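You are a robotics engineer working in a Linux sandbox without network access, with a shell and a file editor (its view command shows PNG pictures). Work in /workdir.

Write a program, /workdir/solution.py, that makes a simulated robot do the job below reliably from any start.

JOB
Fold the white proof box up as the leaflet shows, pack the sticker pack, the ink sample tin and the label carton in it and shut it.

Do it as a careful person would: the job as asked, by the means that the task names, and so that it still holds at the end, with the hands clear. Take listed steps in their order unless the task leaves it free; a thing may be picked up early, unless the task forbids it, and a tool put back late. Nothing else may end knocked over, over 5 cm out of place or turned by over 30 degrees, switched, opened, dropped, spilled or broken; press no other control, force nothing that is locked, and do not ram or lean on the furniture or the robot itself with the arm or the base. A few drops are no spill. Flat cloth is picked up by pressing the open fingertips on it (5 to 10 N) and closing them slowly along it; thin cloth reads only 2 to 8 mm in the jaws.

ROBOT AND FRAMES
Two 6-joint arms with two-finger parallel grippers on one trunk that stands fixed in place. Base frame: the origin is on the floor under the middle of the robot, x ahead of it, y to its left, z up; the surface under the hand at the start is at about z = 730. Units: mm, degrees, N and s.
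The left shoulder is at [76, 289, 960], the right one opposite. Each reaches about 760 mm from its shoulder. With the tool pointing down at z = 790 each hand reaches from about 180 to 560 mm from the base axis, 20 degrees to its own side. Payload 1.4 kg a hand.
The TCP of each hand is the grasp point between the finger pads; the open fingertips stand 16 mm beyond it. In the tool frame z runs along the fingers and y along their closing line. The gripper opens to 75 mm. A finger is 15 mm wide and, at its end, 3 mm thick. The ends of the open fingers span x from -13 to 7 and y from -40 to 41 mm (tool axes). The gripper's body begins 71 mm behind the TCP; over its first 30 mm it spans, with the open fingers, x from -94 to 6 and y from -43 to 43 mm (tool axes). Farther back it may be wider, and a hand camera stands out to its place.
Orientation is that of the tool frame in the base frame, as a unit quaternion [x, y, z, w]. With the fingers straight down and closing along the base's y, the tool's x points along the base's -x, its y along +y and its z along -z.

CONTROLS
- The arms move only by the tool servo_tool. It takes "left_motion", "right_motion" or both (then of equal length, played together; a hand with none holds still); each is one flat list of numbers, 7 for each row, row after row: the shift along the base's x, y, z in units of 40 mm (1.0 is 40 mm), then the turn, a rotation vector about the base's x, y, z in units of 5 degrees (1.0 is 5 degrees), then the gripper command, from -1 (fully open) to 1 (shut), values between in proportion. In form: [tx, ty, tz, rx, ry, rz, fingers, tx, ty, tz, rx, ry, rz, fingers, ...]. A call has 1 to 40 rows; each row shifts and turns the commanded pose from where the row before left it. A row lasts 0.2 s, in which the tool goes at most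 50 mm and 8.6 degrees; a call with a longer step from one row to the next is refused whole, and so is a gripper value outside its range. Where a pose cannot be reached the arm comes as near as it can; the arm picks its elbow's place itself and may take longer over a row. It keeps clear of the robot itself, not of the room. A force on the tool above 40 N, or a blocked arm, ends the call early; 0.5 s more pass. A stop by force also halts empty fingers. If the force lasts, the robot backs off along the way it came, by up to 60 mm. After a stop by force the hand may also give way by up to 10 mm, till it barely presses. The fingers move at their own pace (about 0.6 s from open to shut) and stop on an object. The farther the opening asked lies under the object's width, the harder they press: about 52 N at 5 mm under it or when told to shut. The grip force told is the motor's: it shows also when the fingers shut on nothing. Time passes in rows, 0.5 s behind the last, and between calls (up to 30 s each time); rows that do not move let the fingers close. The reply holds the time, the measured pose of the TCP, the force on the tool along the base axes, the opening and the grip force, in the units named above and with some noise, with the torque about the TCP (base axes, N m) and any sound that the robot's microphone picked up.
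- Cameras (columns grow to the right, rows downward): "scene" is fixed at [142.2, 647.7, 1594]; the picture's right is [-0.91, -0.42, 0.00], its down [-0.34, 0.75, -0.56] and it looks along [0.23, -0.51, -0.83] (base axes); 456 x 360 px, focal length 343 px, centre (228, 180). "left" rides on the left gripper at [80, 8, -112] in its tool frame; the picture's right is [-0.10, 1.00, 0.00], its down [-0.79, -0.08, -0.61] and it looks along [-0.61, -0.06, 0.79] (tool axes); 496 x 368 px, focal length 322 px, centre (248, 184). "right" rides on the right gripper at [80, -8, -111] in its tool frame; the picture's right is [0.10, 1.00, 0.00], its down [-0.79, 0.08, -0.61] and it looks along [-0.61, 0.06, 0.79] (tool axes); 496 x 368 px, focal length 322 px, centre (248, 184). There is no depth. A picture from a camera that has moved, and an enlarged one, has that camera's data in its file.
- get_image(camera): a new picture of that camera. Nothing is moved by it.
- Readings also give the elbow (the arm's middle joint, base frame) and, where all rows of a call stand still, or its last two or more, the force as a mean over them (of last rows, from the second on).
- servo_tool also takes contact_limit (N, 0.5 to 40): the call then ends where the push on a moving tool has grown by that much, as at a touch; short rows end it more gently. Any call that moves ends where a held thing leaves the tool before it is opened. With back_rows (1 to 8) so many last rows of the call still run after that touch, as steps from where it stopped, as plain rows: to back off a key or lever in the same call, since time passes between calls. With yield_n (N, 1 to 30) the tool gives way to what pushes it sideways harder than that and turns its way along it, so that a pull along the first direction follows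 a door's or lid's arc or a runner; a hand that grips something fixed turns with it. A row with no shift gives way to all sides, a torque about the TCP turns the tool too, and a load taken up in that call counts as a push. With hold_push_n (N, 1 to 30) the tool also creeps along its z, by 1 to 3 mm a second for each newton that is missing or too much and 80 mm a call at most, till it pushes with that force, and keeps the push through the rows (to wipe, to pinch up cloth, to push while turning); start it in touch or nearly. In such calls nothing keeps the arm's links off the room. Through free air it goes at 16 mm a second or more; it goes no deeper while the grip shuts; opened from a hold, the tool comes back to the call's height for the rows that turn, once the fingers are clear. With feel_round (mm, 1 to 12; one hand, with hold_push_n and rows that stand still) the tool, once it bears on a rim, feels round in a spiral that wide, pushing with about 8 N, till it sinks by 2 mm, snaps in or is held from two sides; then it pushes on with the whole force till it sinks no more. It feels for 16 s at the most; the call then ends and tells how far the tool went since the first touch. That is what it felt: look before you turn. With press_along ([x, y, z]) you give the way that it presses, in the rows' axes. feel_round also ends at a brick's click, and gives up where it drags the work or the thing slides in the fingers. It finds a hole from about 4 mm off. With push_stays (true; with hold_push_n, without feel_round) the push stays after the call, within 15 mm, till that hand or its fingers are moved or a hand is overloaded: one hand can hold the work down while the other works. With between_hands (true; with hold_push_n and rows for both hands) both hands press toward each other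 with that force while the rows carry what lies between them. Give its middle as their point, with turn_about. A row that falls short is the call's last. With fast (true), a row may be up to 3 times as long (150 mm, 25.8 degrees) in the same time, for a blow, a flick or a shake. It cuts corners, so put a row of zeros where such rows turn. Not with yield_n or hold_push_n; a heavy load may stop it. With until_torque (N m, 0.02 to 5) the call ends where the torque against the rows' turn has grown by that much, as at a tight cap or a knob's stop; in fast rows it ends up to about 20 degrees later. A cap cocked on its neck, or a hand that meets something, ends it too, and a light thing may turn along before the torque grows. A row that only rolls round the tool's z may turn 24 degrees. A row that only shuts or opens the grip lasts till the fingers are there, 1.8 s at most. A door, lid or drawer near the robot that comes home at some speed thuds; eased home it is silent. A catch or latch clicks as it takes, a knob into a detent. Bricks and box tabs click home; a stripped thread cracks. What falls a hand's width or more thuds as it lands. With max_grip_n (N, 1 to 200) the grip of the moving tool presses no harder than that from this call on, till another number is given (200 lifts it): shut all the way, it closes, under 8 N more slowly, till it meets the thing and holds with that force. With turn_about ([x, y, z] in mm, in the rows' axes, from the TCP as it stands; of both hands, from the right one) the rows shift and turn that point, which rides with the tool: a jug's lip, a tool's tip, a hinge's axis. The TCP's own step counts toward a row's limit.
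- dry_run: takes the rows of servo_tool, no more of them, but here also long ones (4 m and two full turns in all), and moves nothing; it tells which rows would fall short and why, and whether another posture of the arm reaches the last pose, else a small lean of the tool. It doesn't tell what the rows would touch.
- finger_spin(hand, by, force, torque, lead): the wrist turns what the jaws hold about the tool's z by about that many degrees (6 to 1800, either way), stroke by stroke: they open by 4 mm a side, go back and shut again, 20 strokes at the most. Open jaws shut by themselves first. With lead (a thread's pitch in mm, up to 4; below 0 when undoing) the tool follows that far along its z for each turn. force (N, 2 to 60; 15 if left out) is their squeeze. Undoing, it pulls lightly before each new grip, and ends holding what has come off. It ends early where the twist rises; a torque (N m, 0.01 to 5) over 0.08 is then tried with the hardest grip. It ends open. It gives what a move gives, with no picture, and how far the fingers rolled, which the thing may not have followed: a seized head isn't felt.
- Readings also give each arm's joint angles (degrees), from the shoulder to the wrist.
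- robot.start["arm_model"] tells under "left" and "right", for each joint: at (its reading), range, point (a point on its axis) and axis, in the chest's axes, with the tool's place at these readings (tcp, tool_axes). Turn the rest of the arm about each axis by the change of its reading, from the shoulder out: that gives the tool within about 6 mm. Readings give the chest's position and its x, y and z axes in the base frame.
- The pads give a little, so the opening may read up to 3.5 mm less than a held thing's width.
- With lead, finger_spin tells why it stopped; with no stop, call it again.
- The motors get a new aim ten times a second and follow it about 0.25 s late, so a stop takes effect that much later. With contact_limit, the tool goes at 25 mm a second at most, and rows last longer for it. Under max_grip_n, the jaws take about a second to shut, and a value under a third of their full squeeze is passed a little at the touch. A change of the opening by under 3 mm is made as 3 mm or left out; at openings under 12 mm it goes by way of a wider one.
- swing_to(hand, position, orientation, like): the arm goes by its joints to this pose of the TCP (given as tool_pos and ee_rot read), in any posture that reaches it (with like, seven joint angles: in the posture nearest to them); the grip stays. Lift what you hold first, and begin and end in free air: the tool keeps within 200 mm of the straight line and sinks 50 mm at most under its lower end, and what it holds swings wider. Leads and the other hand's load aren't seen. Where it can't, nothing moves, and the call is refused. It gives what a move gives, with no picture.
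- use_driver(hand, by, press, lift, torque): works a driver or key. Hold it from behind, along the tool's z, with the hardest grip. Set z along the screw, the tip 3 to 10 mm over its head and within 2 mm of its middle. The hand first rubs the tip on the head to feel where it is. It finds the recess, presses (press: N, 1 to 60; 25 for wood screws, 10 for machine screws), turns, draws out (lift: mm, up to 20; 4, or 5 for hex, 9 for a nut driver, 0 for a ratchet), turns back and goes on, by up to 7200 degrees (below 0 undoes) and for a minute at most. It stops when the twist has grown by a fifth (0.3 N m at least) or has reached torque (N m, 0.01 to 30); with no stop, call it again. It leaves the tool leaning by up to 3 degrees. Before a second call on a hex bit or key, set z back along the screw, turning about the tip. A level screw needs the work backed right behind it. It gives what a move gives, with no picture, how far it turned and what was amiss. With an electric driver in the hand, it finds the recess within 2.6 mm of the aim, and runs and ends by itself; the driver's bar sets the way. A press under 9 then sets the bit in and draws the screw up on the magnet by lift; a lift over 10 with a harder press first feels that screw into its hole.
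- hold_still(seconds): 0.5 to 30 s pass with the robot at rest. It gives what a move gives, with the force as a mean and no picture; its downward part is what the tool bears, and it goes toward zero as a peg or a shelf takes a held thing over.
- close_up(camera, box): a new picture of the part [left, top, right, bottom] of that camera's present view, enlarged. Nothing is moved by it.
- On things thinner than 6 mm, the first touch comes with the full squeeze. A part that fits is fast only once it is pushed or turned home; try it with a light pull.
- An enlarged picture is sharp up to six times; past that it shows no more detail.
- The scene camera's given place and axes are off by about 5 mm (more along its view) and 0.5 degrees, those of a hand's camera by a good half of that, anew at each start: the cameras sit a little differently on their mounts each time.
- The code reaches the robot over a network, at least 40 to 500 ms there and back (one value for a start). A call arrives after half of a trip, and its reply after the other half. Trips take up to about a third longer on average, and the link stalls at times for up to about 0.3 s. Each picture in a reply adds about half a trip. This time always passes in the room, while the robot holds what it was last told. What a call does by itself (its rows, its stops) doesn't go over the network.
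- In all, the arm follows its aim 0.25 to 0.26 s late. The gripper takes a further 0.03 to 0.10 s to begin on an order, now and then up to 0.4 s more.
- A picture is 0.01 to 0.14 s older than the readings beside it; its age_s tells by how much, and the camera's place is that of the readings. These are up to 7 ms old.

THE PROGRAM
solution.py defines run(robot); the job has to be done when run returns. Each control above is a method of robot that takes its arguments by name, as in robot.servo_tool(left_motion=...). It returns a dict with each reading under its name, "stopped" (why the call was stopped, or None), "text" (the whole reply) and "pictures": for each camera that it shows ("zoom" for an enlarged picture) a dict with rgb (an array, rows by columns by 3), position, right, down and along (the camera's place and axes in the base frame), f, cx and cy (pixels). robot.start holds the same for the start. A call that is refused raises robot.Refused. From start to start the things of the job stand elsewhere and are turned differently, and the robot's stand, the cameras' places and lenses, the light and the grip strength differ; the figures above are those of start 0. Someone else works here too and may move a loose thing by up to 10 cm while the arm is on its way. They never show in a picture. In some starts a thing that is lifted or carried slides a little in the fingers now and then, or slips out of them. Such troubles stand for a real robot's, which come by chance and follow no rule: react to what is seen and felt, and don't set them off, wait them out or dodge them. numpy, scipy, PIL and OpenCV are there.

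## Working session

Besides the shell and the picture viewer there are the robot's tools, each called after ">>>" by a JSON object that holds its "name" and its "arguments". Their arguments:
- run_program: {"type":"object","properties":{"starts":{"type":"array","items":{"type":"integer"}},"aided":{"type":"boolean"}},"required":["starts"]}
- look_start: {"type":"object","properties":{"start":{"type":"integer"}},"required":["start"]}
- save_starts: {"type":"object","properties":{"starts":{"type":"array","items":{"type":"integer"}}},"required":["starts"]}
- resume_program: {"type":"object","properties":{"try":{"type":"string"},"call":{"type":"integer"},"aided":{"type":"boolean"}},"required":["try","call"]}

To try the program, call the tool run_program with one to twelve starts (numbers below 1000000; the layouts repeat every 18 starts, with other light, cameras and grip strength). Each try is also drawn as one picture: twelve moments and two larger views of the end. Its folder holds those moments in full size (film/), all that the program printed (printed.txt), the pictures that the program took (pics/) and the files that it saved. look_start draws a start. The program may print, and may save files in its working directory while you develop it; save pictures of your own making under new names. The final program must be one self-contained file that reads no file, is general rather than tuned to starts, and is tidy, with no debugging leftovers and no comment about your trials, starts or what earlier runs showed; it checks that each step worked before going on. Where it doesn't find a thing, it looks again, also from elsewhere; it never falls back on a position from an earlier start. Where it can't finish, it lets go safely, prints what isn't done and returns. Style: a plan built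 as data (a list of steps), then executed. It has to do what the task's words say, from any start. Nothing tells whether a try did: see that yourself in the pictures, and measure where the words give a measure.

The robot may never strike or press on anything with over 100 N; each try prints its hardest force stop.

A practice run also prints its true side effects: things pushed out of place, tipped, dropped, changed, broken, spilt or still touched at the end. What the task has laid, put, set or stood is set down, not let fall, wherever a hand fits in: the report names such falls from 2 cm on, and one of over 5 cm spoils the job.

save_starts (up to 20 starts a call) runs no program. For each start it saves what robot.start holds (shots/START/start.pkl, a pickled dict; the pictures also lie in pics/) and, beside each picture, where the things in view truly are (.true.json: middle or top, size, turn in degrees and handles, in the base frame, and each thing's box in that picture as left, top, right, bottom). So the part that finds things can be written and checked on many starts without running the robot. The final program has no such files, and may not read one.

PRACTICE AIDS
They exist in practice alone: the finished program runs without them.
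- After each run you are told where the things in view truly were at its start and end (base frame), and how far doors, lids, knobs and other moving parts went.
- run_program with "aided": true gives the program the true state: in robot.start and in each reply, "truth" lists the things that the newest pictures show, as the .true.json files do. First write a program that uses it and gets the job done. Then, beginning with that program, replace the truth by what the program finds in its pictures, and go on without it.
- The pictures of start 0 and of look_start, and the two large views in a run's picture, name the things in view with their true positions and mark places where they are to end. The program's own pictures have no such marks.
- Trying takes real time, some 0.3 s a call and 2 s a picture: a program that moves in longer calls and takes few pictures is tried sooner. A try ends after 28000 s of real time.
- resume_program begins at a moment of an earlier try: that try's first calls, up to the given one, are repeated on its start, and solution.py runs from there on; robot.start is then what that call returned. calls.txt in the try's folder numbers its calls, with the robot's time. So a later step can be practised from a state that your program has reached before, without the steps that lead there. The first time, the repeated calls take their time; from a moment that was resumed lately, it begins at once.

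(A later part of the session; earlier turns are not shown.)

```bash
cd /workdir; ls; wc -l src/*; cat src/0_head* src/1_geometry* src/2_arms*
```

```text
build.py
dev
pics
runs
shots
solution.py
src
start0
   13 src/0_head.py
   80 src/1_geometry.py
  171 src/2_arms.py
   95 src/3_box.py
  259 src/4a_vision.py
  105 src/4b_survey.py
  236 src/5_hands.py
  127 src/6_eyes.py
  206 src/7_folding.py
  142 src/8_lid.py
   83 src/8b_packing.py
  211 src/9_job.py
 1728 total
"""Folds the white proof box as its leaflet shows, packs the three things in it and shuts it."""
import re
from collections import namedtuple
from contextlib import suppress
from functools import lru_cache, partial, wraps
from itertools import chain, product

import cv2
import numpy as np
from scipy.ndimage import uniform_filter1d
from scipy.optimize import least_squares
from scipy.spatial import cKDTree
from scipy.spatial.transform import Rotation as Rot
# ---------------------------------------------------------------- geometry

X, Y, Z = np.eye(3)
TABLE = 730.0


class Trouble(Exception):
    """A step cannot be done as planned."""


class OutOfReach(Trouble):
    """No posture of the arm serves."""


def vec(*a):
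    return np.array(a, float)


def unit(v):
    return v / np.linalg.norm(v)


def turn(axis, deg):
    t = np.radians(deg)
    x, y, z = axis
    k = np.array([[0, -z, y], [z, 0, -x], [-y, x, 0]])
    return np.eye(3) + np.sin(t) * k + (1 - np.cos(t)) * k @ k


def rotvec(R):
    return np.degrees(Rot.from_matrix(R).as_rotvec())


def from_rotvec(v):
    n = np.linalg.norm(v)
    return turn(v / n, n) if n > 1e-9 else np.eye(3)


def cis(deg):
    return np.exp(1j * np.radians(deg))


def cos(deg):
    return np.cos(np.radians(deg))


def sin(deg):
    return np.sin(np.radians(deg))


def wrap(deg):
    return (deg + 180) % 360 - 180


class Frame:
    """A place and axes; maps local points to the frame's parent."""

    def __init__(self, p=(0, 0, 0), R=np.eye(3)):
        self.p, self.R = np.array(p, float), R

    def __call__(self, pts):
        return np.asarray(pts, float) @ self.R.T + self.p

    def __mul__(self, other):
        return Frame(self(other.p), self.R @ other.R)

    def inv(self):
        return Frame(-self.R.T @ self.p, self.R.T)

    def shifted(self, by):
        return Frame(self.p + by, self.R)


def planar(x, y, yaw, z=TABLE):
    return Frame((x, y, z), turn(Z, yaw))


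def about(point, axis, deg):
    R = turn(axis, deg)
    return Frame(point - R @ point, R)
# ---------------------------------------------------------------- arms

JOINTS = [0, 1, 3, 4, 5, 6]
STIFFNESS = vec(80, 80, 80, 10, 10, 10)          # N m per radian
FRICTION = vec(.15, .6, .4, .5, .2, .1)          # degrees by which a moving joint trails
SAG = vec(-.15, -.27, -.89, -1.1, .14, 0) / 50   # unread bending per degree of posture
SAG_ZERO = vec(40, 20, 95, 55, 90, 0)
MOST_LEAD = 115                                  # mm by which the aim may lie beyond the tool without a stop
STRETCHED = vec(0, 0, 90, 0, 90, 0)


class Chain:
    """Forward and inverse kinematics of one arm as its motors read it."""

    def __init__(self, start, hand):
        m = start['arm_model'][hand]
        chest = vec(0, 0, 960)
        self.at = np.array(m['at'])[JOINTS]
        self.range = np.array(m['range'])[JOINTS]
        self.points = np.array(m['point'])[JOINTS] + chest
        self.axes = np.array([unit(np.array(a)) for a in np.array(m['axis'])[JOINTS]])
        self.tool = Frame(m['tcp'] + chest, Rot.from_matrix(np.array(m['tool_axes']).T).as_matrix())
        self.tool, self.points, self.axes = self.links(STRETCHED)
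        self.at, self.axes = STRETCHED, np.round(self.axes)
        self.wrist = self.tool.inv()(vec(self.points[4, 0], *self.points[5, 1:]))

    def links(self, q):
        """The tool's frame, and each joint's point and axis."""
        F, points, axes = Frame(), [], []
        for p, a, d in zip(self.points, self.axes, q - self.at):
            points.append(F(p))
            axes.append(F.R @ a)
            F = F * about(p, a, d)
        return F * self.tool, np.array(points), np.array(axes)

    def solve(self, T):
        """Joint angles for a tool frame, and how many degrees they keep from their limits."""
        P, A = self.points, self.axes
        w = T(self.wrist) - P[0]
        az = np.arctan2(w[1], w[0])
        M = turn(Z, -np.degrees(az)) @ T.R @ self.tool.R.T
        pitch, side, roll = np.arctan2(-M[2, 0], M[0, 0]), np.arcsin(np.clip(M[1, 0], -1, 1)), np.arctan2(-M[1, 2], M[1, 1])
        plane = (P[:, 0] - P[0, 0]) + 1j * (P[:, 2] - P[0, 2])
        upper, fore = plane[2] - plane[1], plane[3] - plane[2]
        d = np.hypot(w[0], w[1]) + 1j * w[2] - (P[4, 0] - P[3, 0]) * np.exp(-1j * pitch) - plane[1]
        c = (abs(d) ** 2 + abs(upper) ** 2 - abs(fore) ** 2) / (2 * abs(d) * abs(upper))
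        elbow = abs(upper) * np.exp(1j * (np.angle(d) + np.arccos(np.clip(c, -1, 1))))
        q2, q23 = -np.angle(elbow / upper), -np.angle((d - elbow) / fore)
        q = STRETCHED + wrap(np.degrees([az * A[0, 2], q2, q23 - q2, pitch - q23, side * A[4, 2], roll * A[5, 0]]))
        stretch = (abs(upper) + abs(fore) - abs(d) - 4) / 2
        return q, min((q - self.range[:, 0]).min(), (self.range[:, 1] - q).min(), stretch)


class Way:
    """One leg of a motion: where the tool goes, its opening, and the forces it is to put on things there."""

    def __init__(self, tool=None, width=None, push=(), twist=(0, 0, 0), rows=None, speed=25, by_joints=False):
        self.twist = 1000 * np.array(twist, float)
        self.tool, self.width, self.push, self.rows, self.speed, self.by_joints = tool, width, push, rows, speed, by_joints


class Arm:
    """One arm: its true pose from the readings, and rows that make up for its soft, sticky joints."""

    def __init__(self, start, hand):
        self.hand, self.chain = hand, Chain(start, hand)
        self.error = np.zeros(15)       # joint offsets, shift of the foot, shift and turn of the camera; learnt from pictures
        self.read(start)
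        p = start['pictures'][hand]
        axes = Rot.from_matrix(np.array([p['right'], p['down'], p['along']]).T).as_matrix()
        self.mount = self.told.inv() * Frame(p['position'], axes)
        self.width = self.opening
        self.resync()

    def read(self, reply):
        h = self.hand
        self.q = np.array(reply[h + '_joint angles'])[JOINTS]
        self.told = Frame(reply[h + '_tool_pos'], Rot.from_quat(reply[h + '_ee_rot']).as_matrix())
        self.opening, self.force = reply[h + '_gripper_width'], np.array(reply[h + '_contact_force'])
        self.torque, self.squeeze = np.array(reply[h + '_wrist_torque']), reply[h + '_gripper_force']

    def resync(self, lost=False):
        """After a stop the robot's aim is about where the tool stands."""
        self.command, self.goal, self.wrench = self.told, self.q.copy(), np.zeros(6)
        self.slide, self.extra, self.lost = np.zeros(6), np.zeros(6), lost

    def lose(self, aim, rows):
        """After a row that fell short the robot's aim lies somewhere near that row's end."""
        self.resync(True)
        for row in np.array(rows):
            aim = Frame(aim.p + 40 * row[:3], from_rotvec(5 * row[3:6]) @ aim.R)
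        self.command = aim

    def true(self, q=None, error=None):
        q, e = self.q if q is None else q, self.error if error is None else error
        T = self.chain.links(q + e[:6] + SAG * (q - SAG_ZERO))[0]
        return Frame(T.p + e[6:9], T.R)

    def camera(self, q, error=None):
        e = self.error if error is None else error
        return self.true(q, e) * Frame(self.mount.p + e[9:12], self.mount.R @ from_rotvec(e[12:]))

    def miss(self, T):
        return np.linalg.norm(self.true()(tip()) - T(tip()))

    def solve(self, T):
        q, _ = self.chain.solve(Frame(T.p - self.error[6:9], T.R))
        q = (q - self.error[:6] + SAG * SAG_ZERO) / (1 + SAG)
        return q, min(_, (q - self.chain.range[:, 0]).min(), (self.chain.range[:, 1] - q).min())

    def rows(self, ways):
        out, before = [], dict(vars(self))
        for way in ways:
            q0, T0, w0 = self.goal, self.true(self.goal), self.wrench
            T1 = T0 if way.tool is None else way.tool
            q1, w1 = self.solve(T1)[0], np.r_[0, 0, 0, way.twist]
            for at, force in way.push:
                w1 += np.r_[force, np.cross(T1.R @ at, force)]
            swing = rotvec(T1.R @ T0.R.T)
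            n = way.rows or int(np.ceil(max(1, np.linalg.norm(T1.p - T0.p) / way.speed, np.linalg.norm(swing) / min(7.5, way.speed / 4),
                                            np.linalg.norm((w1 - w0)[:3]) / 4)))
            if way.width is not None:
                self.width = way.width
            for f in np.arange(1, n + 1) / n:
                q, margin = (q0 + f * (q1 - q0), 9) if way.by_joints else self.solve(
                    Frame(T0.p + f * (T1.p - T0.p), from_rotvec(f * swing) @ T0.R))
                if margin < -2:
                    vars(self).update(before)
                    raise OutOfReach(f'the {self.hand} hand does not reach')
                out += self.step(q, w0 + f * (w1 - w0))
        return out

    def load(self, q, wrench):
        """How far each joint's aim has to lie ahead for a force and torque, and how far the tool's aim then does."""
        T, P, A = self.chain.links(q)
        load = (np.cross(A, T.p - P) @ wrench[:3] + A @ wrench[3:]) / 1000 / STIFFNESS
        lead = np.linalg.norm(load @ np.cross(A, T.p - P))
        return np.degrees(load) * min(1, MOST_LEAD / (1e-9 + lead)), lead

    def within_limits(self, q):
        return np.clip(q, *(self.chain.range + (.5, -.5)).T)

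    def pressing(self, q, force):
        """The joints' aim for a downward force."""
        return self.within_limits(q + self.load(q, vec(0, 0, -force, 0, 0, 0))[0])

    def step(self, q, wrench):
        load = self.load(q, wrench)[0]
        pressing = (np.abs(load) > 1) & (np.abs(q - self.goal) < .6)
        self.slide = np.where(pressing, np.sign(load), np.clip(self.slide + (q - self.goal) / .15, -1, 1))
        self.goal, self.wrench = q, wrench
        T = self.chain.links(self.within_limits(q + self.extra + FRICTION * self.slide + load))[0]
        shift, swing = T.p - self.command.p, rotvec(T.R @ self.command.R.T)
        n = int(np.ceil(max(1, np.linalg.norm(shift) / 49, np.linalg.norm(swing) / 8.4)))
        self.command = T
        return [[*shift / 40 / n, *swing / 5 / n, float(np.clip(1 - self.width / 37.5, -1, 1))]] * n

    def insist(self, gain=.8):
        """Under a load that is not known well: aim farther by what the joints still miss."""
        most = np.degrees(vec(5, 9, 7, 3, 3, 2) / STIFFNESS)
        self.extra = np.clip(self.extra + gain * (self.goal - self.q), -most, most)


def tip(side=0, width=0):
    """The end of a finger (side 1 or -1), or the point between both, in the tool frame."""
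    return vec(-3, side * width / 2, 16)


def placed(R, at, point=tip()):
    """The tool frame with axes R that has its given point at a place."""
    return Frame(at - R @ point, R)
```

```bash
cd /workdir; cat src/3_box* src/5_hands*
```

```text
# ---------------------------------------------------------------- the box

MID = 1.5
HINGES = {  # panel: parent, point of the crease in the flat blank, way out from it, length
    'left side': (None, (-91.5, 0), (-1, 0), 48.6),
    'right side': (None, (91.5, 0), (1, 0), 48.6),
    'left front ear': ('left side', (-116, -83.2), (0, -1), 58.5),
    'right front ear': ('right side', (116, -83.2), (0, -1), 58.5),
    'left back ear': ('left side', (-116, 83.2), (0, 1), 56.8),
    'right back ear': ('right side', (116, 83.2), (0, 1), 56.8),
    'front wall': (None, (0, -86.6), (0, -1), 50.1),
    'wall top': ('front wall', (0, -136.7), (0, -1), 6.7),
    'inner wall': ('wall top', (0, -143.4), (0, -1), 46),
    'back wall': (None, (0, 86.5), (0, 1), 49.9),
    'lid': ('back wall', (0, 136.4), (0, 1), 163.1),
    'lid flap': ('lid', (0, 299.5), (0, 1), 40.7),
    'left lid wing': ('lid', (-86.8, 232), (-1, 0), 41.2),
    'right lid wing': ('lid', (86.8, 232), (1, 0), 41.2),
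}
HALVES = {  # the right half of each panel's outline in the flat blank, or the whole of a right panel
    None: [(91.5, -86.6), (91.5, 86.5)],
    'side': [(91.5, -83.3), (140.1, -83.3), (140.1, 83.3), (91.5, 83.3)],
    'front ear': [(93.4, -83.2), (93.4, -141.7), (127.8, -141.7), (138.6, -121), (138.6, -83.2)],
    'back ear': [(138.6, 83.2), (138.6, 120), (128.3, 140), (93.4, 140), (93.4, 83.2)],
    'front wall': [(91.4, -136.7), (91.4, -86.6)],
    'wall top': [(87.6, -143.4), (88, -136.7)],
    'inner wall': [(32.3, -189.4), (34, -192.6), (65, -192.6), (66.7, -189.4), (85, -189.4), (87.6, -143.4)],
    'back wall': [(91, 86.5), (91, 136.4)],
    'lid': [(86.8, 136.4), (86.8, 299.5)],
    'lid flap': [(82, 299.5), (69.3, 340.2)],
    'lid wing': [(86.8, 142), (95, 144.7), (103, 150.4), (113, 162), (121, 173.5), (128, 188), (128, 275.7), (86.8, 291.3)],
}


def outline(name):
    """A panel's corners, counter-clockwise."""
    if name in HALVES:
        half = np.array(HALVES[name])
        return np.r_[half, half[::-1] * (-1, 1)]
    side, kind = name.split(' ', 1)
    return np.array(HALVES[kind]) if side == 'right' else np.array(HALVES[kind])[::-1] * (-1, 1)


def along_edges(corners, step):
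    return np.concatenate([np.linspace(a, b, 1 + int(np.linalg.norm(b - a) / step), endpoint=False)
                           for a, b in zip(corners, np.roll(corners, -1, 0))])


def lineage(name):
    """The creases that carry a panel."""
    return [] if name is None else [name, *lineage(HINGES[name][0])]


PANELS = [None, *HINGES]
CARRIES = np.array([[hinge in lineage(name) for hinge in HINGES] for name in PANELS])
RIMS = {name: np.insert(along_edges(outline(name), 12), 2, MID, axis=1) for name in HINGES}
RIMS['lid'] = np.r_[RIMS['lid'], list(product(range(-60, 61, 30), range(165, 280, 28), [MID]))]


class Box:
    """Where the blank lies and how far each crease is folded."""

    def __init__(self, pose, angle=None):
        self.pose, self.angle = vec(*pose), angle or dict.fromkeys(HINGES, 0.0)
        self.panels = {None: planar(*pose)}

    def frame(self):
        return self.panels[None]

    def panel(self, name):
        """Maps the flat blank's points of a panel to where they are."""
        if name not in self.panels:
            parent, at, out, _ = HINGES[name]
            self.panels[name] = self.panel(parent) * about(vec(*at, MID), (out[1], -out[0], 0), self.angle[name])
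        return self.panels[name]

    def crease(self, name):
        """On the parent's underside: x out over the crease, y along it, z to the inner face."""
        parent, at, out, _ = HINGES[name]
        out = vec(*out, 0)
        return self.panel(parent) * Frame((*at, 0), np.array([out, (-out[1], out[0], 0), Z]).T)

    def moved(self, pose):
        return Box(pose, self.angle)

    def bent(self, angles):
        return Box(self.pose, {**self.angle, **angles})

    def rims(self, but=()):
        return np.concatenate([self.panel(name)(RIMS[name]) for name in HINGES if name not in but])

    def raised(self, but=()):
        """Points on the panels that stand up."""
        points = self.rims(but)
        return points[points[:, 2] > TABLE + 8]
# ---------------------------------------------------------------- moving the hands

OPEN = 75
CRUISE = 72      # the fingertips' height over the table on their way
DOWN = np.diag([-1., 1, -1])
PARK = {'left': (290, 480, 900), 'right': (300, -330, 930)}
HOME = {'left': (360, 250, 950), 'right': (360, -250, 950)}
HULL = np.array([(-44, 0, -90, 62), (-44, 0, -135, 52), (-44, 0, -175, 48), (80, 0, -112, 34), (30, 0, -110, 30), (-20, 0, -40, 34)], float)
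BLOCKS = np.array([[(-94, -43, -101), (6, 43, -71)], [(-80, -38, -200), (-8, 38, -101)],
                   [(0, -12, -125), (70, 12, -100)], [(62, -24, -140), (106, 24, -98)]], float)
WITH_FINGERS = np.r_[BLOCKS, [[(-13, -43, -71), (7, 43, 16)]]]
CORNERS = np.array([c for low, high in BLOCKS for c in product(*zip(low, high))])


def fingers(tilt=0, lean=0, flip=1):
    """Tool axes in a crease's frame: fingers down, closing across the crease, leaned along it, then tilted inward."""
    return turn(Y, -tilt) @ turn(X, lean) @ np.array([flip * Y, flip * X, -Z]).T


def spheres(arm, q):
    """Balls that cover the hand and its arm, down to the shoulder."""
    T, P, _ = arm.chain.links(q)
    links = [(*(P[i] + f * (P[i + 1] - P[i])), 42) for i in (2, 1) for f in np.linspace(1, .2, 5)]
    return np.r_[np.c_[T(HULL[:, :3]), HULL[:, 3]], links, [(*P[1], 46)]]


def silhouette(arm, other):
    """Balls within which a hand's camera may see the robot."""
    digits = [(*T((x, side * (hand.opening / 2 + y), z)), r) for hand in (arm, other) for T in [hand.true()] for side in (1, -1)
              for x, y, z, r in ((-3, 0, 8, 17), (-10, 5, -16, 26), (-20, 10, -44, 36), (-35, 18, -72, 52))]
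    return np.r_[digits, spheres(other, other.q) + (0, 0, 0, 12), [(90, y, 860, 95) for y in range(-420, 421, 70)]]


def gap(A, B):
    return (np.linalg.norm(A[:, None, :3] - B[:, :3], axis=2) - A[:, None, 3] - B[:, 3]).min()


def trunk_gap(balls):
    outside = np.maximum(np.abs(balls[:, :3] - (46, 0, 857)) - (116, 432, 18), 0)
    return (np.linalg.norm(outside, axis=1) - balls[:, 3]).min() - 20


def room(T, points, blocks=BLOCKS):
    """How far the hand's body and camera keep from the table and from these points."""
    local = T.inv()(points)[:, None]
    outside = np.linalg.norm(np.maximum(np.maximum(blocks[:, 0] - local, local - blocks[:, 1]), 0), axis=2)
    return min(outside.min(initial=99), T(CORNERS)[:, 2].min() - TABLE)


def lowest(T):
    return T(np.r_[CORNERS, [tip(1, OPEN), tip(-1, OPEN)]])[:, 2].min() - TABLE


def aims(arm, poses, press):
    """The joints' aims while the hand presses down at the lowest of these tool frames."""
    heights = [T(tip())[2] for T in poses]
    return [arm.pressing(arm.solve(T)[0], press) for T, z in zip(poses, heights) if press and z < min(heights) + 35]


def flat(rows):
    return [float(x) for row in rows for x in row]


# What a hand has to reach: the options, each option's tool frames and cost, the panels that it may touch, and how hard it presses down.
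Reach = namedtuple('Reach', 'arm options poses cost but press', defaults=[(), 0])


def action(steps):
    """An action first yields what its hand has to reach, and goes on with the option that is chosen."""
    @wraps(steps)
    def do(self, *args):
        running = steps(self, *args)
        with suppress(StopIteration):
            self.chosen = self.choose(next(running))
            running.send(self.chosen)
    do.reach = lambda self, *args: next(steps(self, *args))
    return do


class Hands:
    """Both arms: playing motions, and choosing poses that they reach."""

    def __init__(self, robot):
        self.robot = robot
        self.left, self.right = self.arms = [Arm(robot.start, hand) for hand in ('left', 'right')]
        self.box, self.things, self.sounds = Box((420, 100, 0)), np.zeros((0, 3)), ''
        self.chosen, self.failed = None, []     # the option that was last chosen, and those that have led nowhere
        self.shunned = []                       # places of the box where a step has failed
        self.edge, self.wall = 0, 630       # where the table begins (x), and how far to the left it is known to be free (y)

    def other(self, arm):
        return self.left if arm is self.right else self.right

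    def read(self, reply):
        self.sounds += ''.join(re.findall('heard:.*', reply['text']))
        for arm in self.arms:
            arm.read(reply)
        return reply['text']

    def play(self, *parts, **options):
        """Runs (arm, ways) pairs together; tells whether they ran to their end."""
        aims = {arm: arm.command for arm, _ in parts}
        rows = {arm: arm.rows(ways) for arm, ways in parts}
        n = max(map(len, rows.values()))
        rows = {arm: r + [[0] * 6 + r[-1][6:]] * (n - len(r)) for arm, r in rows.items()}
        for i in range(0, n, 40):
            text = self.read(self.robot.servo_tool(**{arm.hand + '_motion': flat(r[i:i + 40]) for arm, r in rows.items()}, **options))
            short = re.search(r'out of reach.*?row (\d+)', text)
            if 'the commanded pose is now the measured one' in text:
                for arm in rows:
                    arm.resync(True)
                return False
            if short:
                for arm in rows:
                    arm.lose(aims[arm], rows[arm][:i + int(short[1])])
                return False
        return True

    def move(self, arm, *ways, **options):
        return self.play((arm, ways), **options)

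    def wait(self, seconds):
        self.read(self.robot.hold_still(seconds=seconds))

    def settle(self, arm, T, tolerance, tries=3):
        """Aims farther as long as the fingertips fall short of a tool frame."""
        for _ in range(tries):
            if arm.miss(T) < tolerance:
                break
            arm.insist()
            self.move(arm, Way(T, speed=10))

    def track(self, arm, T, width=None, tolerance=2.5, speed=10, **options):
        """Goes to a tool frame against a load that is not known."""
        self.move(arm, Way(T, width, speed=speed), **options)
        self.settle(arm, T, tolerance)

    def over(self, arm, T):
        """Tool frames from above the hand to above T, along which it passes over the walls and clear of all else."""
        points, rated = np.r_[self.box.raised(), self.things], []
        for height in range(CRUISE, 290, 20):
            up = []
            for F in (arm.true(), T):
                rise = max(0, height - lowest(F))
                up.append(next((U for f in (1, .75, .5) for U in [F.shifted(f * rise * Z)] if arm.solve(U)[1] > 0), F))
            q0, q1 = (arm.solve(U)[0] for U in up)
            between = [arm.true(q0 + f * (q1 - q0)) for f in np.linspace(0, 1, 10)[1:-1]]
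            rated.append((min(min(lowest(F) - CRUISE + 20, room(F, points, WITH_FINGERS)) for F in between), [up[0], *between, up[1]]))
            if rated[-1][0] > 12:
                break
        return max(rated, key=lambda r: r[0])[1]

    def anchor(self, arm):
        """Sets the robot's aim anew where a stop has left it in doubt."""
        T = arm.told
        try:
            self.read(self.robot.swing_to(hand=arm.hand, position=flat([T.p]), orientation=flat([Rot.from_matrix(T.R).as_quat()])))
        except self.robot.Refused:
            return
        arm.resync()
        arm.command = T

    def travel(self, arm, T, width=None, tolerance=.8):
        """Up, over the box and down to a tool frame."""
        for detour in ([], [], [Way(Frame(HOME[arm.hand], DOWN), speed=36, by_joints=True)]):
            first, *_, last = self.over(arm, T)
            arm.extra[:] = 0
            if arm.lost:
                self.move(arm, Way(first, speed=30))
                self.anchor(arm)
            if self.move(arm, Way(first, speed=30), *detour, Way(last, width, speed=36, by_joints=True), Way(T)):
                arm.lost |= arm.miss(T) > 9
                return self.settle(arm, T, tolerance)
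        raise Trouble(f'the {arm.hand} hand is held up on its way')

    def park(self, arm):
        T = Frame(PARK[arm.hand], DOWN)
        if arm.miss(T) > 40:
            self.travel(arm, T, tolerance=40)

    def let_go(self, arm):
        T = arm.true(arm.goal)
        self.move(arm, Way(T, rows=2), Way(T.shifted(60 * Z)))

    def ease(self, arm, poses, points, press=0, alone=False):
        """How comfortably an arm takes these tool frames: degrees from joint limits, or millimetres from things."""
        worst, postures = 12, []
        for T in poses:
            q, margin = arm.solve(T)
            x, _, z = T(tip())
            worst = min(worst, margin, x - self.edge + 12 if z < TABLE + 7 else 99)
            if worst < 0:
                return worst - 20
            postures.append(q)
        worst = min(worst, *(room(T, points) - 3 for T in poses))
        beside = spheres(self.other(arm), self.other(arm).q)
        for q in postures + aims(arm, poses, press):
            if worst > 0:
                balls = spheres(arm, q)
                free = min(trunk_gap(balls[:-2]), gap(balls[:len(HULL)], balls[-5:]), self.wall - (balls[:, 1] + balls[:, 3]).max())
                worst = min(worst, free / 2, 99 if alone else gap(balls, beside) / 2)
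        return worst

    def passes(self, arm, poses, press=0):
        """Asks the robot whether it would go over to these tool frames and through them."""
        rows, last = [], arm.command
        for q in [arm.solve(T)[0] for T in (*self.over(arm, poses[0]), *poses)] + aims(arm, poses, press):
            T = arm.chain.links(q)[0]
            rows.append([*(T.p - last.p) / 40, *rotvec(T.R @ last.R.T) / 5, 0])
            last = T
        try:
            return 'would fall short' not in self.robot.dry_run(**{arm.hand + '_motion': flat(rows)})['text']
        except self.robot.Refused:
            return False

    def rated(self, reach, alone):
        """Each option with its ease."""
        points = np.r_[self.box.raised(reach.but), self.things]
        return ((option, self.ease(reach.arm, reach.poses(*option), points, reach.press, alone)) for option in reach.options)

    def ranked(self, reach, alone=False):
        """The options whose tool frames can be taken, the best first."""
        costs = {option: reach.cost(*option) - ease + 6 * self.failed.count(option) for option, ease in self.rated(reach, alone) if ease > .5}
        return sorted(costs, key=costs.get)

    def choose(self, reach):
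        for option in self.ranked(reach)[:12]:
            if self.passes(reach.arm, reach.poses(*option), reach.press):
                return option
        raise OutOfReach(f'the {reach.arm.hand} hand does not reach')

    def swept(self, act, arm, *args):
        """Balls that cover the arm throughout an action."""
        reach = act.reach(self, arm, *args)
        frames = [T for option in self.ranked(reach, alone=True)[:1] for T in reach.poses(*option)]
        return np.concatenate([spheres(arm, arm.q), *(spheres(arm, arm.solve(T)[0]) for T in frames)])
```

```bash
cd /workdir; cat src/6_eyes* src/7_folding*
```

```text
# ---------------------------------------------------------------- looking

BESIDE = [(350, -80), (540, -80), (580, -330), (380, -330)]     # spots from which the table's right part is seen
VIEWS = [(330, 0, 15), (300, 40, 40), (380, -60, 10), (420, 90, 10)]      # distance, side and slant of the looks at the box
SIGHT = unit(vec(0, -.2, 1))    # in a camera's axes: the part of its picture that the fingers leave free


def viewpoint(arm, target, distance, yaw, pitch=0, lean=0):
    """The tool frame from which the hand's camera looks at a target."""
    R = turn(Z, yaw) @ turn(Y, pitch) @ turn(X, lean) @ DOWN
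    return Frame(target - R @ (distance * arm.mount.R @ SIGHT + arm.mount.p), R)


class Eyes(Hands):
    """Taking pictures, and what is learnt from them."""

    def __init__(self, robot):
        super().__init__(robot)
        self.leaflet, self.board, self.items = None, None, {}

    def shoot(self, arm, reply=None):
        reply = reply or self.robot.get_image(camera=arm.hand)
        return Picture(arm, reply['pictures'][arm.hand], silhouette(arm, self.other(arm)))

    def view(self, arm, T):
        self.travel(arm, T, 0, tolerance=99)
        self.wait(.5)
        return self.shoot(arm)

    def peer(self, arm, target, distance, side=0, slant=10):
        """A picture of a target, from as near to the wished distance, side and slant as the arm comes."""
        def cost(far, yaw, pitch, lean):
            return .05 * abs(far - distance) + .1 * (abs(yaw - side) + abs(lean)) + .2 * abs(pitch - slant)
        options = product((distance, .85 * distance), (side - 30, side, side + 30), range(-20, 41, 15), (-20, 0, 20))
        how = self.choose(Reach(arm, options, lambda *how: [viewpoint(arm, target, *how)], cost))
        return self.view(arm, viewpoint(arm, target, *how))

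    def find_blank(self):
        pictures = [self.shoot(arm, self.robot.start) for arm in self.arms]
        places = [(self.left, (300, 300, 1000)), (self.right, (300, -200, 1000)), (self.left, (250, 150, 1040))]
        for picture in chain(pictures, (self.view(arm, Frame(place, turn(Y, 15) @ DOWN)) for arm, place in places)):
            fit = sight(self.box, picture, 250, 180, 10)
            if fit:
                self.box = fit.box
                return
        raise Trouble('the blank is not to be seen')

    def varied_views(self, arm, count=12):
        """Tool frames with the blank in view that differ as much as they can, none of them beyond it."""
        poses, B = [], self.box.frame()
        for u, v, *how in np.random.default_rng(0).uniform((-40, -80, 230, -130, -25, -35), (40, 160, 400, 130, 40, 35), (900, 6)):
            T = viewpoint(arm, B((u, v, 0)), *how)
            corners = T(np.r_[CORNERS, [tip()]])
            if ((T.R @ arm.mount.R @ SIGHT)[2] < -.68 and lowest(T) > 90 and corners[:, 0].max() < B.p[0] + 130 and corners[:, 1].max() < 560
                    and self.ease(arm, [T], self.things) > 8):
                poses.append(T)
        q = np.array([arm.solve(T)[0] for T in poses] + [arm.q])
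        apart, picked = np.linalg.norm((q[:, None] - q) * (1, 1, 1, 1, 1, .5), axis=2), [len(poses)]
        for _ in range(min(count, len(poses))):
            picked.append(apart[picked].min(0).argmax())
        last = picked.pop(0)
        while picked:
            last = picked.pop(apart[last, picked].argmin())
            yield poses[last]

    def learn_arms(self):
        """Learns each arm's errors from many views of the flat blank; returns the pictures."""
        pictures, sightings = [], []
        for arm in self.arms[::-1]:
            self.park(self.other(arm))
            for T in self.varied_views(arm):
                if self.passes(arm, [T]):
                    pictures.append(self.view(arm, T))
                    sightings += filter(None, [sight(self.box, pictures[-1], 64, 10, 4)])
                    if len(sightings) % 4 == 1:
                        self.box = self.box.moved(calibrate(self.arms, self.box.pose, sightings))
            if sum(fit.pictures[0].arm is arm for fit in sightings) < 5:
                raise Trouble(f'the {arm.hand} camera does not see the blank')
        self.box = self.box.moved(calibrate(self.arms, self.box.pose, sightings))
        return pictures

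    def survey(self):
        """Finds the blank, learns the arms' errors, and maps the table."""
        self.find_blank()
        self.park(self.left)
        pictures = [self.peer(self.right, vec(*spot, TABLE), 420) for spot in BESIDE]
        pictures += self.learn_arms()
        for picture in pictures:
            picture.camera = picture.arm.camera(picture.q)
        for spots in ([], [(280, 200), (560, 300)], [(280, -200), (600, -150)]):
            for x, y in spots:
                arm = self.left if y > 0 else self.right
                self.park(self.other(arm))
                pictures.append(self.peer(arm, vec(x, y, TABLE), 420))
            self.edge, self.leaflet = table_edge(self.box, pictures), leaflet_points(self.box, pictures)
            self.board = board_points(pictures, self.edge)
            if self.leaflet is not None and self.board is not None:
                break
        else:
            raise Trouble('the leaflet or the board is not to be seen')
        for name in ITEMS:
            place, miss = min((find_item(name, picture, BOARD_FLOOR) for picture in pictures[:4]), key=lambda f: f[1])
            self.items[name] = place if miss < 4 else np.r_[self.board.mean(0)[:2], BOARD_FLOOR, 0]
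        self.wall = max(self.wall, self.box.frame()([(-90, 340, 0), (90, 340, 0)])[:, 1].max())
        self.list_things()

    def list_things(self):
        self.things = np.concatenate([self.leaflet, self.board, *(item_corners(*item) for item in self.items.items())])

    def locate(self, pictures, loose, *search):
        """The model of the box that these pictures bear out best, near what is known."""
        box = self.box.moved(search_pose(self.box, pictures, *search, but=loose)[0])
        for name in loose:
            box = box.bent({name: search_angle(box, pictures, name)})
        return Fit(box, pictures, angles=[8 if name in loose else 2.5 for name in HINGES])

    def look(self, arm, *loose, at=(0, 0, 0)):
        """Finds anew where the box is and how these creases are folded."""
        pictures = []
        for view in VIEWS:
            pictures.append(self.peer(arm, self.box.frame()(at), *view))
            for search in ((21, 7.2, 3), (120, 40, 6)) if len(pictures) > bool(loose) else ():
                fit = self.locate(pictures, loose, *search)
                if fit.share() > .6 and all(fit.share(name) > .45 for name in loose):
                    self.box = fit.box
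                    return fit
        raise Trouble('the box is not to be made out')
# ---------------------------------------------------------------- folding

SPRING = .59    # the share of its deepest fold that a crease keeps
ALONG = {'side': (-40, -20, 0, 20, 40), 'wall': (-15, 0, 15), 'wing': (-20, 0, 20), 'flap': (-20, 0, 20)}
SIDES = ['left side', 'right side']
EARS = ['left back ear', 'right back ear', 'left front ear', 'right front ear']
TRAY = dict.fromkeys(['left side', 'right side', 'left front ear', 'right front ear', 'front wall', 'wall top', 'inner wall'], 90)


def corner_drop(lean):
    """How far a leaning finger's corner stands out under the middle of its end."""
    return 5 * abs(sin(lean))


class Folder(Eyes):
    """Moving the blank, and folding its panels."""

    @action
    def slide(self, arm, pose):
        """Presses on the box's floor with the open fingertips and slides it to a place, without turning it."""
        pose = np.r_[pose[:2], self.box.pose[2]]

        def grips(yaw, lean):
            return [F * placed(turn(Z, yaw) @ fingers(0, lean), (3 + corner_drop(lean)) * Z) for F in (self.box.frame(), planar(*pose))]
        T0, T1 = grips(*(yield Reach(arm, product(range(0, 360, 30), range(-30, 31, 15)), grips, lambda yaw, lean: .2 * abs(lean), press=14)))
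        down = [(tip(), -14 * Z)]
        drag = [(tip(), -14 * Z + 6 * (T1.p - T0.p) / (10 + np.linalg.norm(T1.p - T0.p)))]
        self.travel(arm, T0.shifted(20 * Z), OPEN, tolerance=3)
        self.move(arm, Way(T0, speed=10), Way(T0, push=down), Way(T0, push=drag), Way(T1, push=drag, speed=12), Way(T1, push=drag, rows=3))
        T = arm.true()
        self.move(arm, Way(T, push=down, rows=2), Way(T, rows=1), Way(T.shifted(45 * Z)))
        self.box = self.box.moved(pose)

    def handles(self):
        return [name for name in SIDES if self.box.angle[name] > 55]

    @action
    def carry(self, arm, pose):
        """Takes a standing side by its faces, and slides and turns the box to a place."""
        def grip(box, side, along, flip, lean, r=32):
            angle = box.angle[SIDES[side]]
            return box.crease(SIDES[side]) * placed(fingers(angle - 90, lean, flip), vec(r * cos(angle), along, MID + r * sin(angle)))

        def poses(*how):
            return [grip(box, *how, r) for box in (self.box, self.box.moved(pose)) for r in (70, 32)]
        options = product(map(SIDES.index, self.handles()), (0, -25, 25), (1, -1), (0, -20, 20))
        above, T0, after, T1 = poses(*(yield Reach(arm, options, poses, lambda side, along, flip, lean: .1 * (abs(along) + abs(lean)))))
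        self.travel(arm, above, 26, tolerance=2)
        self.move(arm, Way(T0, speed=15), Way(None, 0, rows=5), max_grip_n=30)
        self.move(arm, Way(T1.shifted(Z), speed=12), Way(None, rows=2), Way(None, 24, rows=4), Way(after))
        self.box = self.box.moved(pose)

    @action
    def hold(self, arm, spots, work):
        """Presses the blank down at one of these spots with the shut fingertips, well clear of the other hand's work."""
        def pose(u, v, yaw, lean, z=2):
            return self.box.frame() * placed(turn(Z, yaw) @ fingers(0, lean), vec(u, v, z + corner_drop(lean)))
        options = [(*spot, yaw, lean) for spot in spots for yaw in range(0, 360, 30) for lean in range(-40, 41, 20)]
        swept = self.swept(*work)
        how = yield Reach(arm, options, lambda *how: [pose(*how), pose(*how, 70)],
                          lambda *how: .05 * abs(how[3]) - .4 * min(70, gap(spheres(arm, arm.solve(pose(*how))[0]), swept)), press=16)
        self.travel(arm, pose(*how, 15), 0, tolerance=3)
        self.move(arm, Way(pose(*how, 3), speed=10), Way(pose(*how), push=[(tip(), -16 * Z)]))

    @action
    def ratchet(self, arm, name, top):
        """One finger holds the blank down inside a crease, the other bites the panel's edge, and the hand tips over."""
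        C, length, now = self.box.crease(name), HINGES[name][3], max(0, self.box.angle[name])
        first, last = (length * cis(a) + 7 for a in (now, top))
        span, tilts = first.real, {min(np.angle(last / first, True), t) for t in (52, 46, 40)}
        press, grip = 26 - 4 * (now > 12), (13, 11, 15)[len(self.failed) % 3]

        def pose(along, flip, w, tilt, z=2):
            return C * placed(fingers(tilt, 0, flip), vec(-7, along, z), tip(-flip, w))

        def poses(along, flip, most):
            return [*(pose(along, flip, span, t) for t in (most, 0, most / 2)), pose(along, flip, span + 8, 0, 60)]

        def cost(along, flip, most):
            return .02 * abs(along) + .05 * arm.load(arm.solve(pose(along, flip, length, 25))[0], vec(0, 0, -20, 0, 0, 0))[1] - .8 * most
        along, flip, most = yield Reach(arm, product(ALONG[name[-4:]], (1, -1), tilts), poses, cost, [name], 25)
        at = partial(pose, along, flip)

        def way(w, tilt, ask, down, lift=0, pull=0, **timing):
            return Way(at(w, tilt), ask, [(tip(-flip, w), -down * Z), (tip(flip, w), lift * Z - pull * C.R[:, 0])], **timing)
        self.travel(arm, at(span + 9, -3, 14 + length * sin(now)), span + 9, tolerance=1.2)
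        self.move(arm, Way(at(span + 9, -3, 4), speed=12), way(span + 9, -3, span + 9, press - 7, -6))
        self.move(arm, way(span, -3, span - 22, press - 7, -6, 2, rows=9), max_grip_n=grip)
        for tilts in ((0, 3, 6), (10, 14), (18, 22), np.linspace(22, max(22, most), 6)[1:]):
            ways = [way(span - .15 * max(0, t - 22), t, span - 22, press - .15 * max(0, t - 22), min(t - 2, 3), 2, rows=3) for t in tilts]
            if not self.move(arm, *ways, max_grip_n=grip) or (now < 12 and arm.opening < span - 19):
                break
        else:
            self.wait(6)
        w = min(arm.opening + 25, OPEN)
        self.move(arm, way(w, tilts[-1], w, 16, rows=3), way(w, 6, w, 6, speed=14), Way(at(w, 6, 4)), Way(at(w, 6, 16 + length)), max_grip_n=45)

    @action
    def roll(self, arm, name, top):
        """Takes a standing panel by its faces and bends it over."""
        C, now = self.box.crease(name), self.box.angle[name]
        start, end = max(now, 75), min(88, SPRING * top + 8)

        def pose(along, flip, angle, r=10):
            return C * placed(fingers(angle - 90, 0, flip), vec(r * cos(angle), along, MID + r * sin(angle)))

        def poses(along, flip, most):
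            return [*(pose(along, flip, a) for a in np.linspace(most, start, 3)), pose(along, flip, start, 60)]
        along, flip, top = yield Reach(arm, product(ALONG[name[-4:]], (1, -1), {min(top, t) for t in range(128, 153, 3)}), poses,
                                       lambda along, flip, most: .02 * abs(along) - most, [name], 10)
        at, w = partial(pose, along, flip), 26 + 2 * HINGES[name][3] * sin(start - now)
        self.travel(arm, at(start, 55), w, tolerance=1.5)
        self.move(arm, Way(at(start, 10 + w / 2 * cos(start)), speed=15), Way(at(start), 0, rows=6), max_grip_n=45)
        self.move(arm, *[Way(at(start + f * (top - start)), push=[(tip(), -(3 + 7 * f) * Z)], twist=-.6 * f * C.R[:, 1], rows=1) for f in np.linspace(0, 1, 30)])
        self.wait(12)
        self.move(arm, *[Way(at(a), rows=1) for a in np.linspace(top, end, 16)], Way(None, 30, rows=3), Way(at(end, 60)))

    @action
    def lay(self, arm, name, top):
        """One finger holds the blank down well inside a crease while the other closes on the standing panel and lays it over."""
        C, length, now = self.box.crease(name), HINGES[name][3], self.box.angle[name]
        foot, path = -min(OPEN - 8 - length * cos(now), length + 4), []
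        for angle in np.linspace(now, top, 9):
            spot = (.68 * length - 2j) * cis(angle) - foot
            tilt = np.angle(spot, True)
            path.append((angle, max(abs(spot), length * cos(angle - tilt) - foot * cos(tilt)), tilt))

        def pose(along, flip, w, tilt, z=2):
            return C * placed(fingers(tilt, 0, flip), vec(foot, along, z), tip(-flip, w))

        def cost(along, flip):
            return .02 * abs(along) + .05 * arm.load(arm.solve(pose(along, flip, length, 25))[0], vec(0, 0, -20, 0, 0, 0))[1]
        along, flip = yield Reach(arm, product(ALONG[name[-4:]], (1, -1)), lambda *how: [pose(*how, OPEN, 1, 60), *(pose(*how, *p[1:]) for p in path[::-3])],
                                  cost, [name], 24)
        at = partial(pose, along, flip)

        def way(w, tilt, down=0, **timing):
            return Way(at(w, tilt), w, [(tip(-flip, w), -20 * Z), (tip(flip, w), -down * Z)], **timing)
        self.travel(arm, at(OPEN, 1, 14 + length * sin(now)), OPEN, tolerance=1.5)
        self.move(arm, Way(at(OPEN, 1, 4), speed=12), way(OPEN, 1))
        self.move(arm, way(OPEN, .6 * path[0][2]), *[way(w, tilt, max(0, -6 * cos(a)), rows=3) for a, w, tilt in path], max_grip_n=45)
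        self.wait(10)
        self.move(arm, way(min(arm.opening + 25, OPEN), path[-1][2], rows=3), way(OPEN, 4, speed=14), Way(at(OPEN, 4, 4)), Way(at(OPEN, 4, 16 + length)))

    @action
    def roll_ear(self, arm, name, top):
        """Takes an upright ear by its faces and turns it round its crease."""
        side, at, out, _ = HINGES[name]
        outward, start = np.sign(at[0]), self.box.angle[name]

        def pose(flip, lean, wall, angle, up=0):
            R = np.array([np.cross(flip * Z, -outward * X), flip * Z, -outward * X]).T @ turn(Y, lean)
            return self.box.bent({side: wall, name: angle}).panel(name) * placed(R, vec(outward * (116 + up), at[1] + 36 * out[1], MID))

        def poses(*how):
            return [pose(*how, start, 50), *(pose(*how, a) for a in np.linspace(start, top, 4)), pose(*how, 80, 50)]
        how = yield Reach(arm, product((1, -1), (0, -10, 10, -20, 20), (84, 88)), poses, lambda flip, lean, wall: .2 * abs(lean) + .3 * (wall - 84))
        self.travel(arm, pose(*how, start, 36), 30, tolerance=2)
        self.move(arm, Way(pose(*how, start), speed=15))
        self.move(arm, Way(None, 0, rows=4), max_grip_n=24)
        self.move(arm, *[Way(pose(*how, a), rows=1) for a in np.linspace(start, top, 21)[1:]])
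        self.wait(15)
        self.move(arm, *[Way(pose(*how, a), rows=1) for a in np.linspace(top, 78, 10)[1:]], Way(None, 24, rows=3), Way(pose(*how, 78, 50)))

    @action
    def roll_front(self, arm):
        """Lifts the front wall with one finger, then folds the inner wall over the ears and down between the fingers."""
        C = self.box.crease('front wall')
        edge = C.inv()(self.box.panel('inner wall')((0, -189.4, 0)))[0]

        def pose(lean, flip, out, z, w, tilt):
            lean *= np.clip((70 - out) / 70, 0, 1)
            return C * placed(fingers(tilt, lean, flip), vec(out, -35, z + corner_drop(lean)), tip(-flip, w))
        # the inner fingertip's way out from the crease and up, the opening and the tilt
        under = [(edge + 14, 4, 0, -30), (edge - 8, 5, 0, -30), (edge - 12, 22, 0, -32), (72, 41, 0, -35), (56, 56, 0, -38),
                 (39, 68, 0, -40), (20, 76, 0, -40), (0, 80, 0, -35), (-14, 78, 0, -30)]
        over = [(-22, 68, 0, -25), (-25, 56, 50, -20), (-25, 45, 50, -15), (-22, 34, 40, -10)]
        down = [(-17, 18, 24, -5), (-9, 5, 12, 0)]
        how = yield Reach(arm, product((20, 30), (1, -1)), lambda *how: [pose(*how, *p) for p in (under[0], under[5], over[0], over[3], down[1])],
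                          lambda lean, flip: .1 * lean)
        self.travel(arm, pose(*how, *under[0]), 0, tolerance=1.5)
        for p in under[1:] + over + down:
            self.track(arm, pose(*how, *p), p[2], max_grip_n=200)
        self.pinch = C.inv() * pose(*how, *down[-1])
        self.box = self.box.bent({**TRAY, 'wall top': 60, 'inner wall': 120})

    @action
    def press_top(self, arm, other):
        """Presses on the front wall's top while the other hand eases the inner wall's tabs over their slots."""
        C = self.box.crease('front wall')

        def pose(yaw, lean, tilt, z):
            return C * placed(turn(Y, -tilt) @ turn(X, lean) @ turn(Z, yaw) @ fingers(), vec(-4, 72, z))
        how = yield Reach(arm, product((60, 90, 120, 240, 270, 300), (-20, -10), (10, 20)), lambda *how: [pose(*how, 70), pose(*how, 52)],
                          lambda yaw, lean, tilt: -.2 * (abs(lean) + tilt), press=35)
        self.travel(arm, pose(*how, 66), 0)
        self.move(arm, Way(pose(*how, 55), speed=8))
        for force, w in ((20, 12), (28, 11), (33, 14), (35, 0), (35, 12), (35, 16)):
            self.move(arm, Way(pose(*how, 53), push=[(tip(), -force * Z)]))
            self.move(other, Way(C * self.pinch, w, push=[(tip(), -5 * Z)], rows=8), max_grip_n=30)
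            if self.sounds.count('click') >= 2:
                break
        self.let_go(arm)
        self.move(other, Way(None, 26, rows=3))
        self.let_go(other)
        self.box = self.box.bent(TRAY)
```

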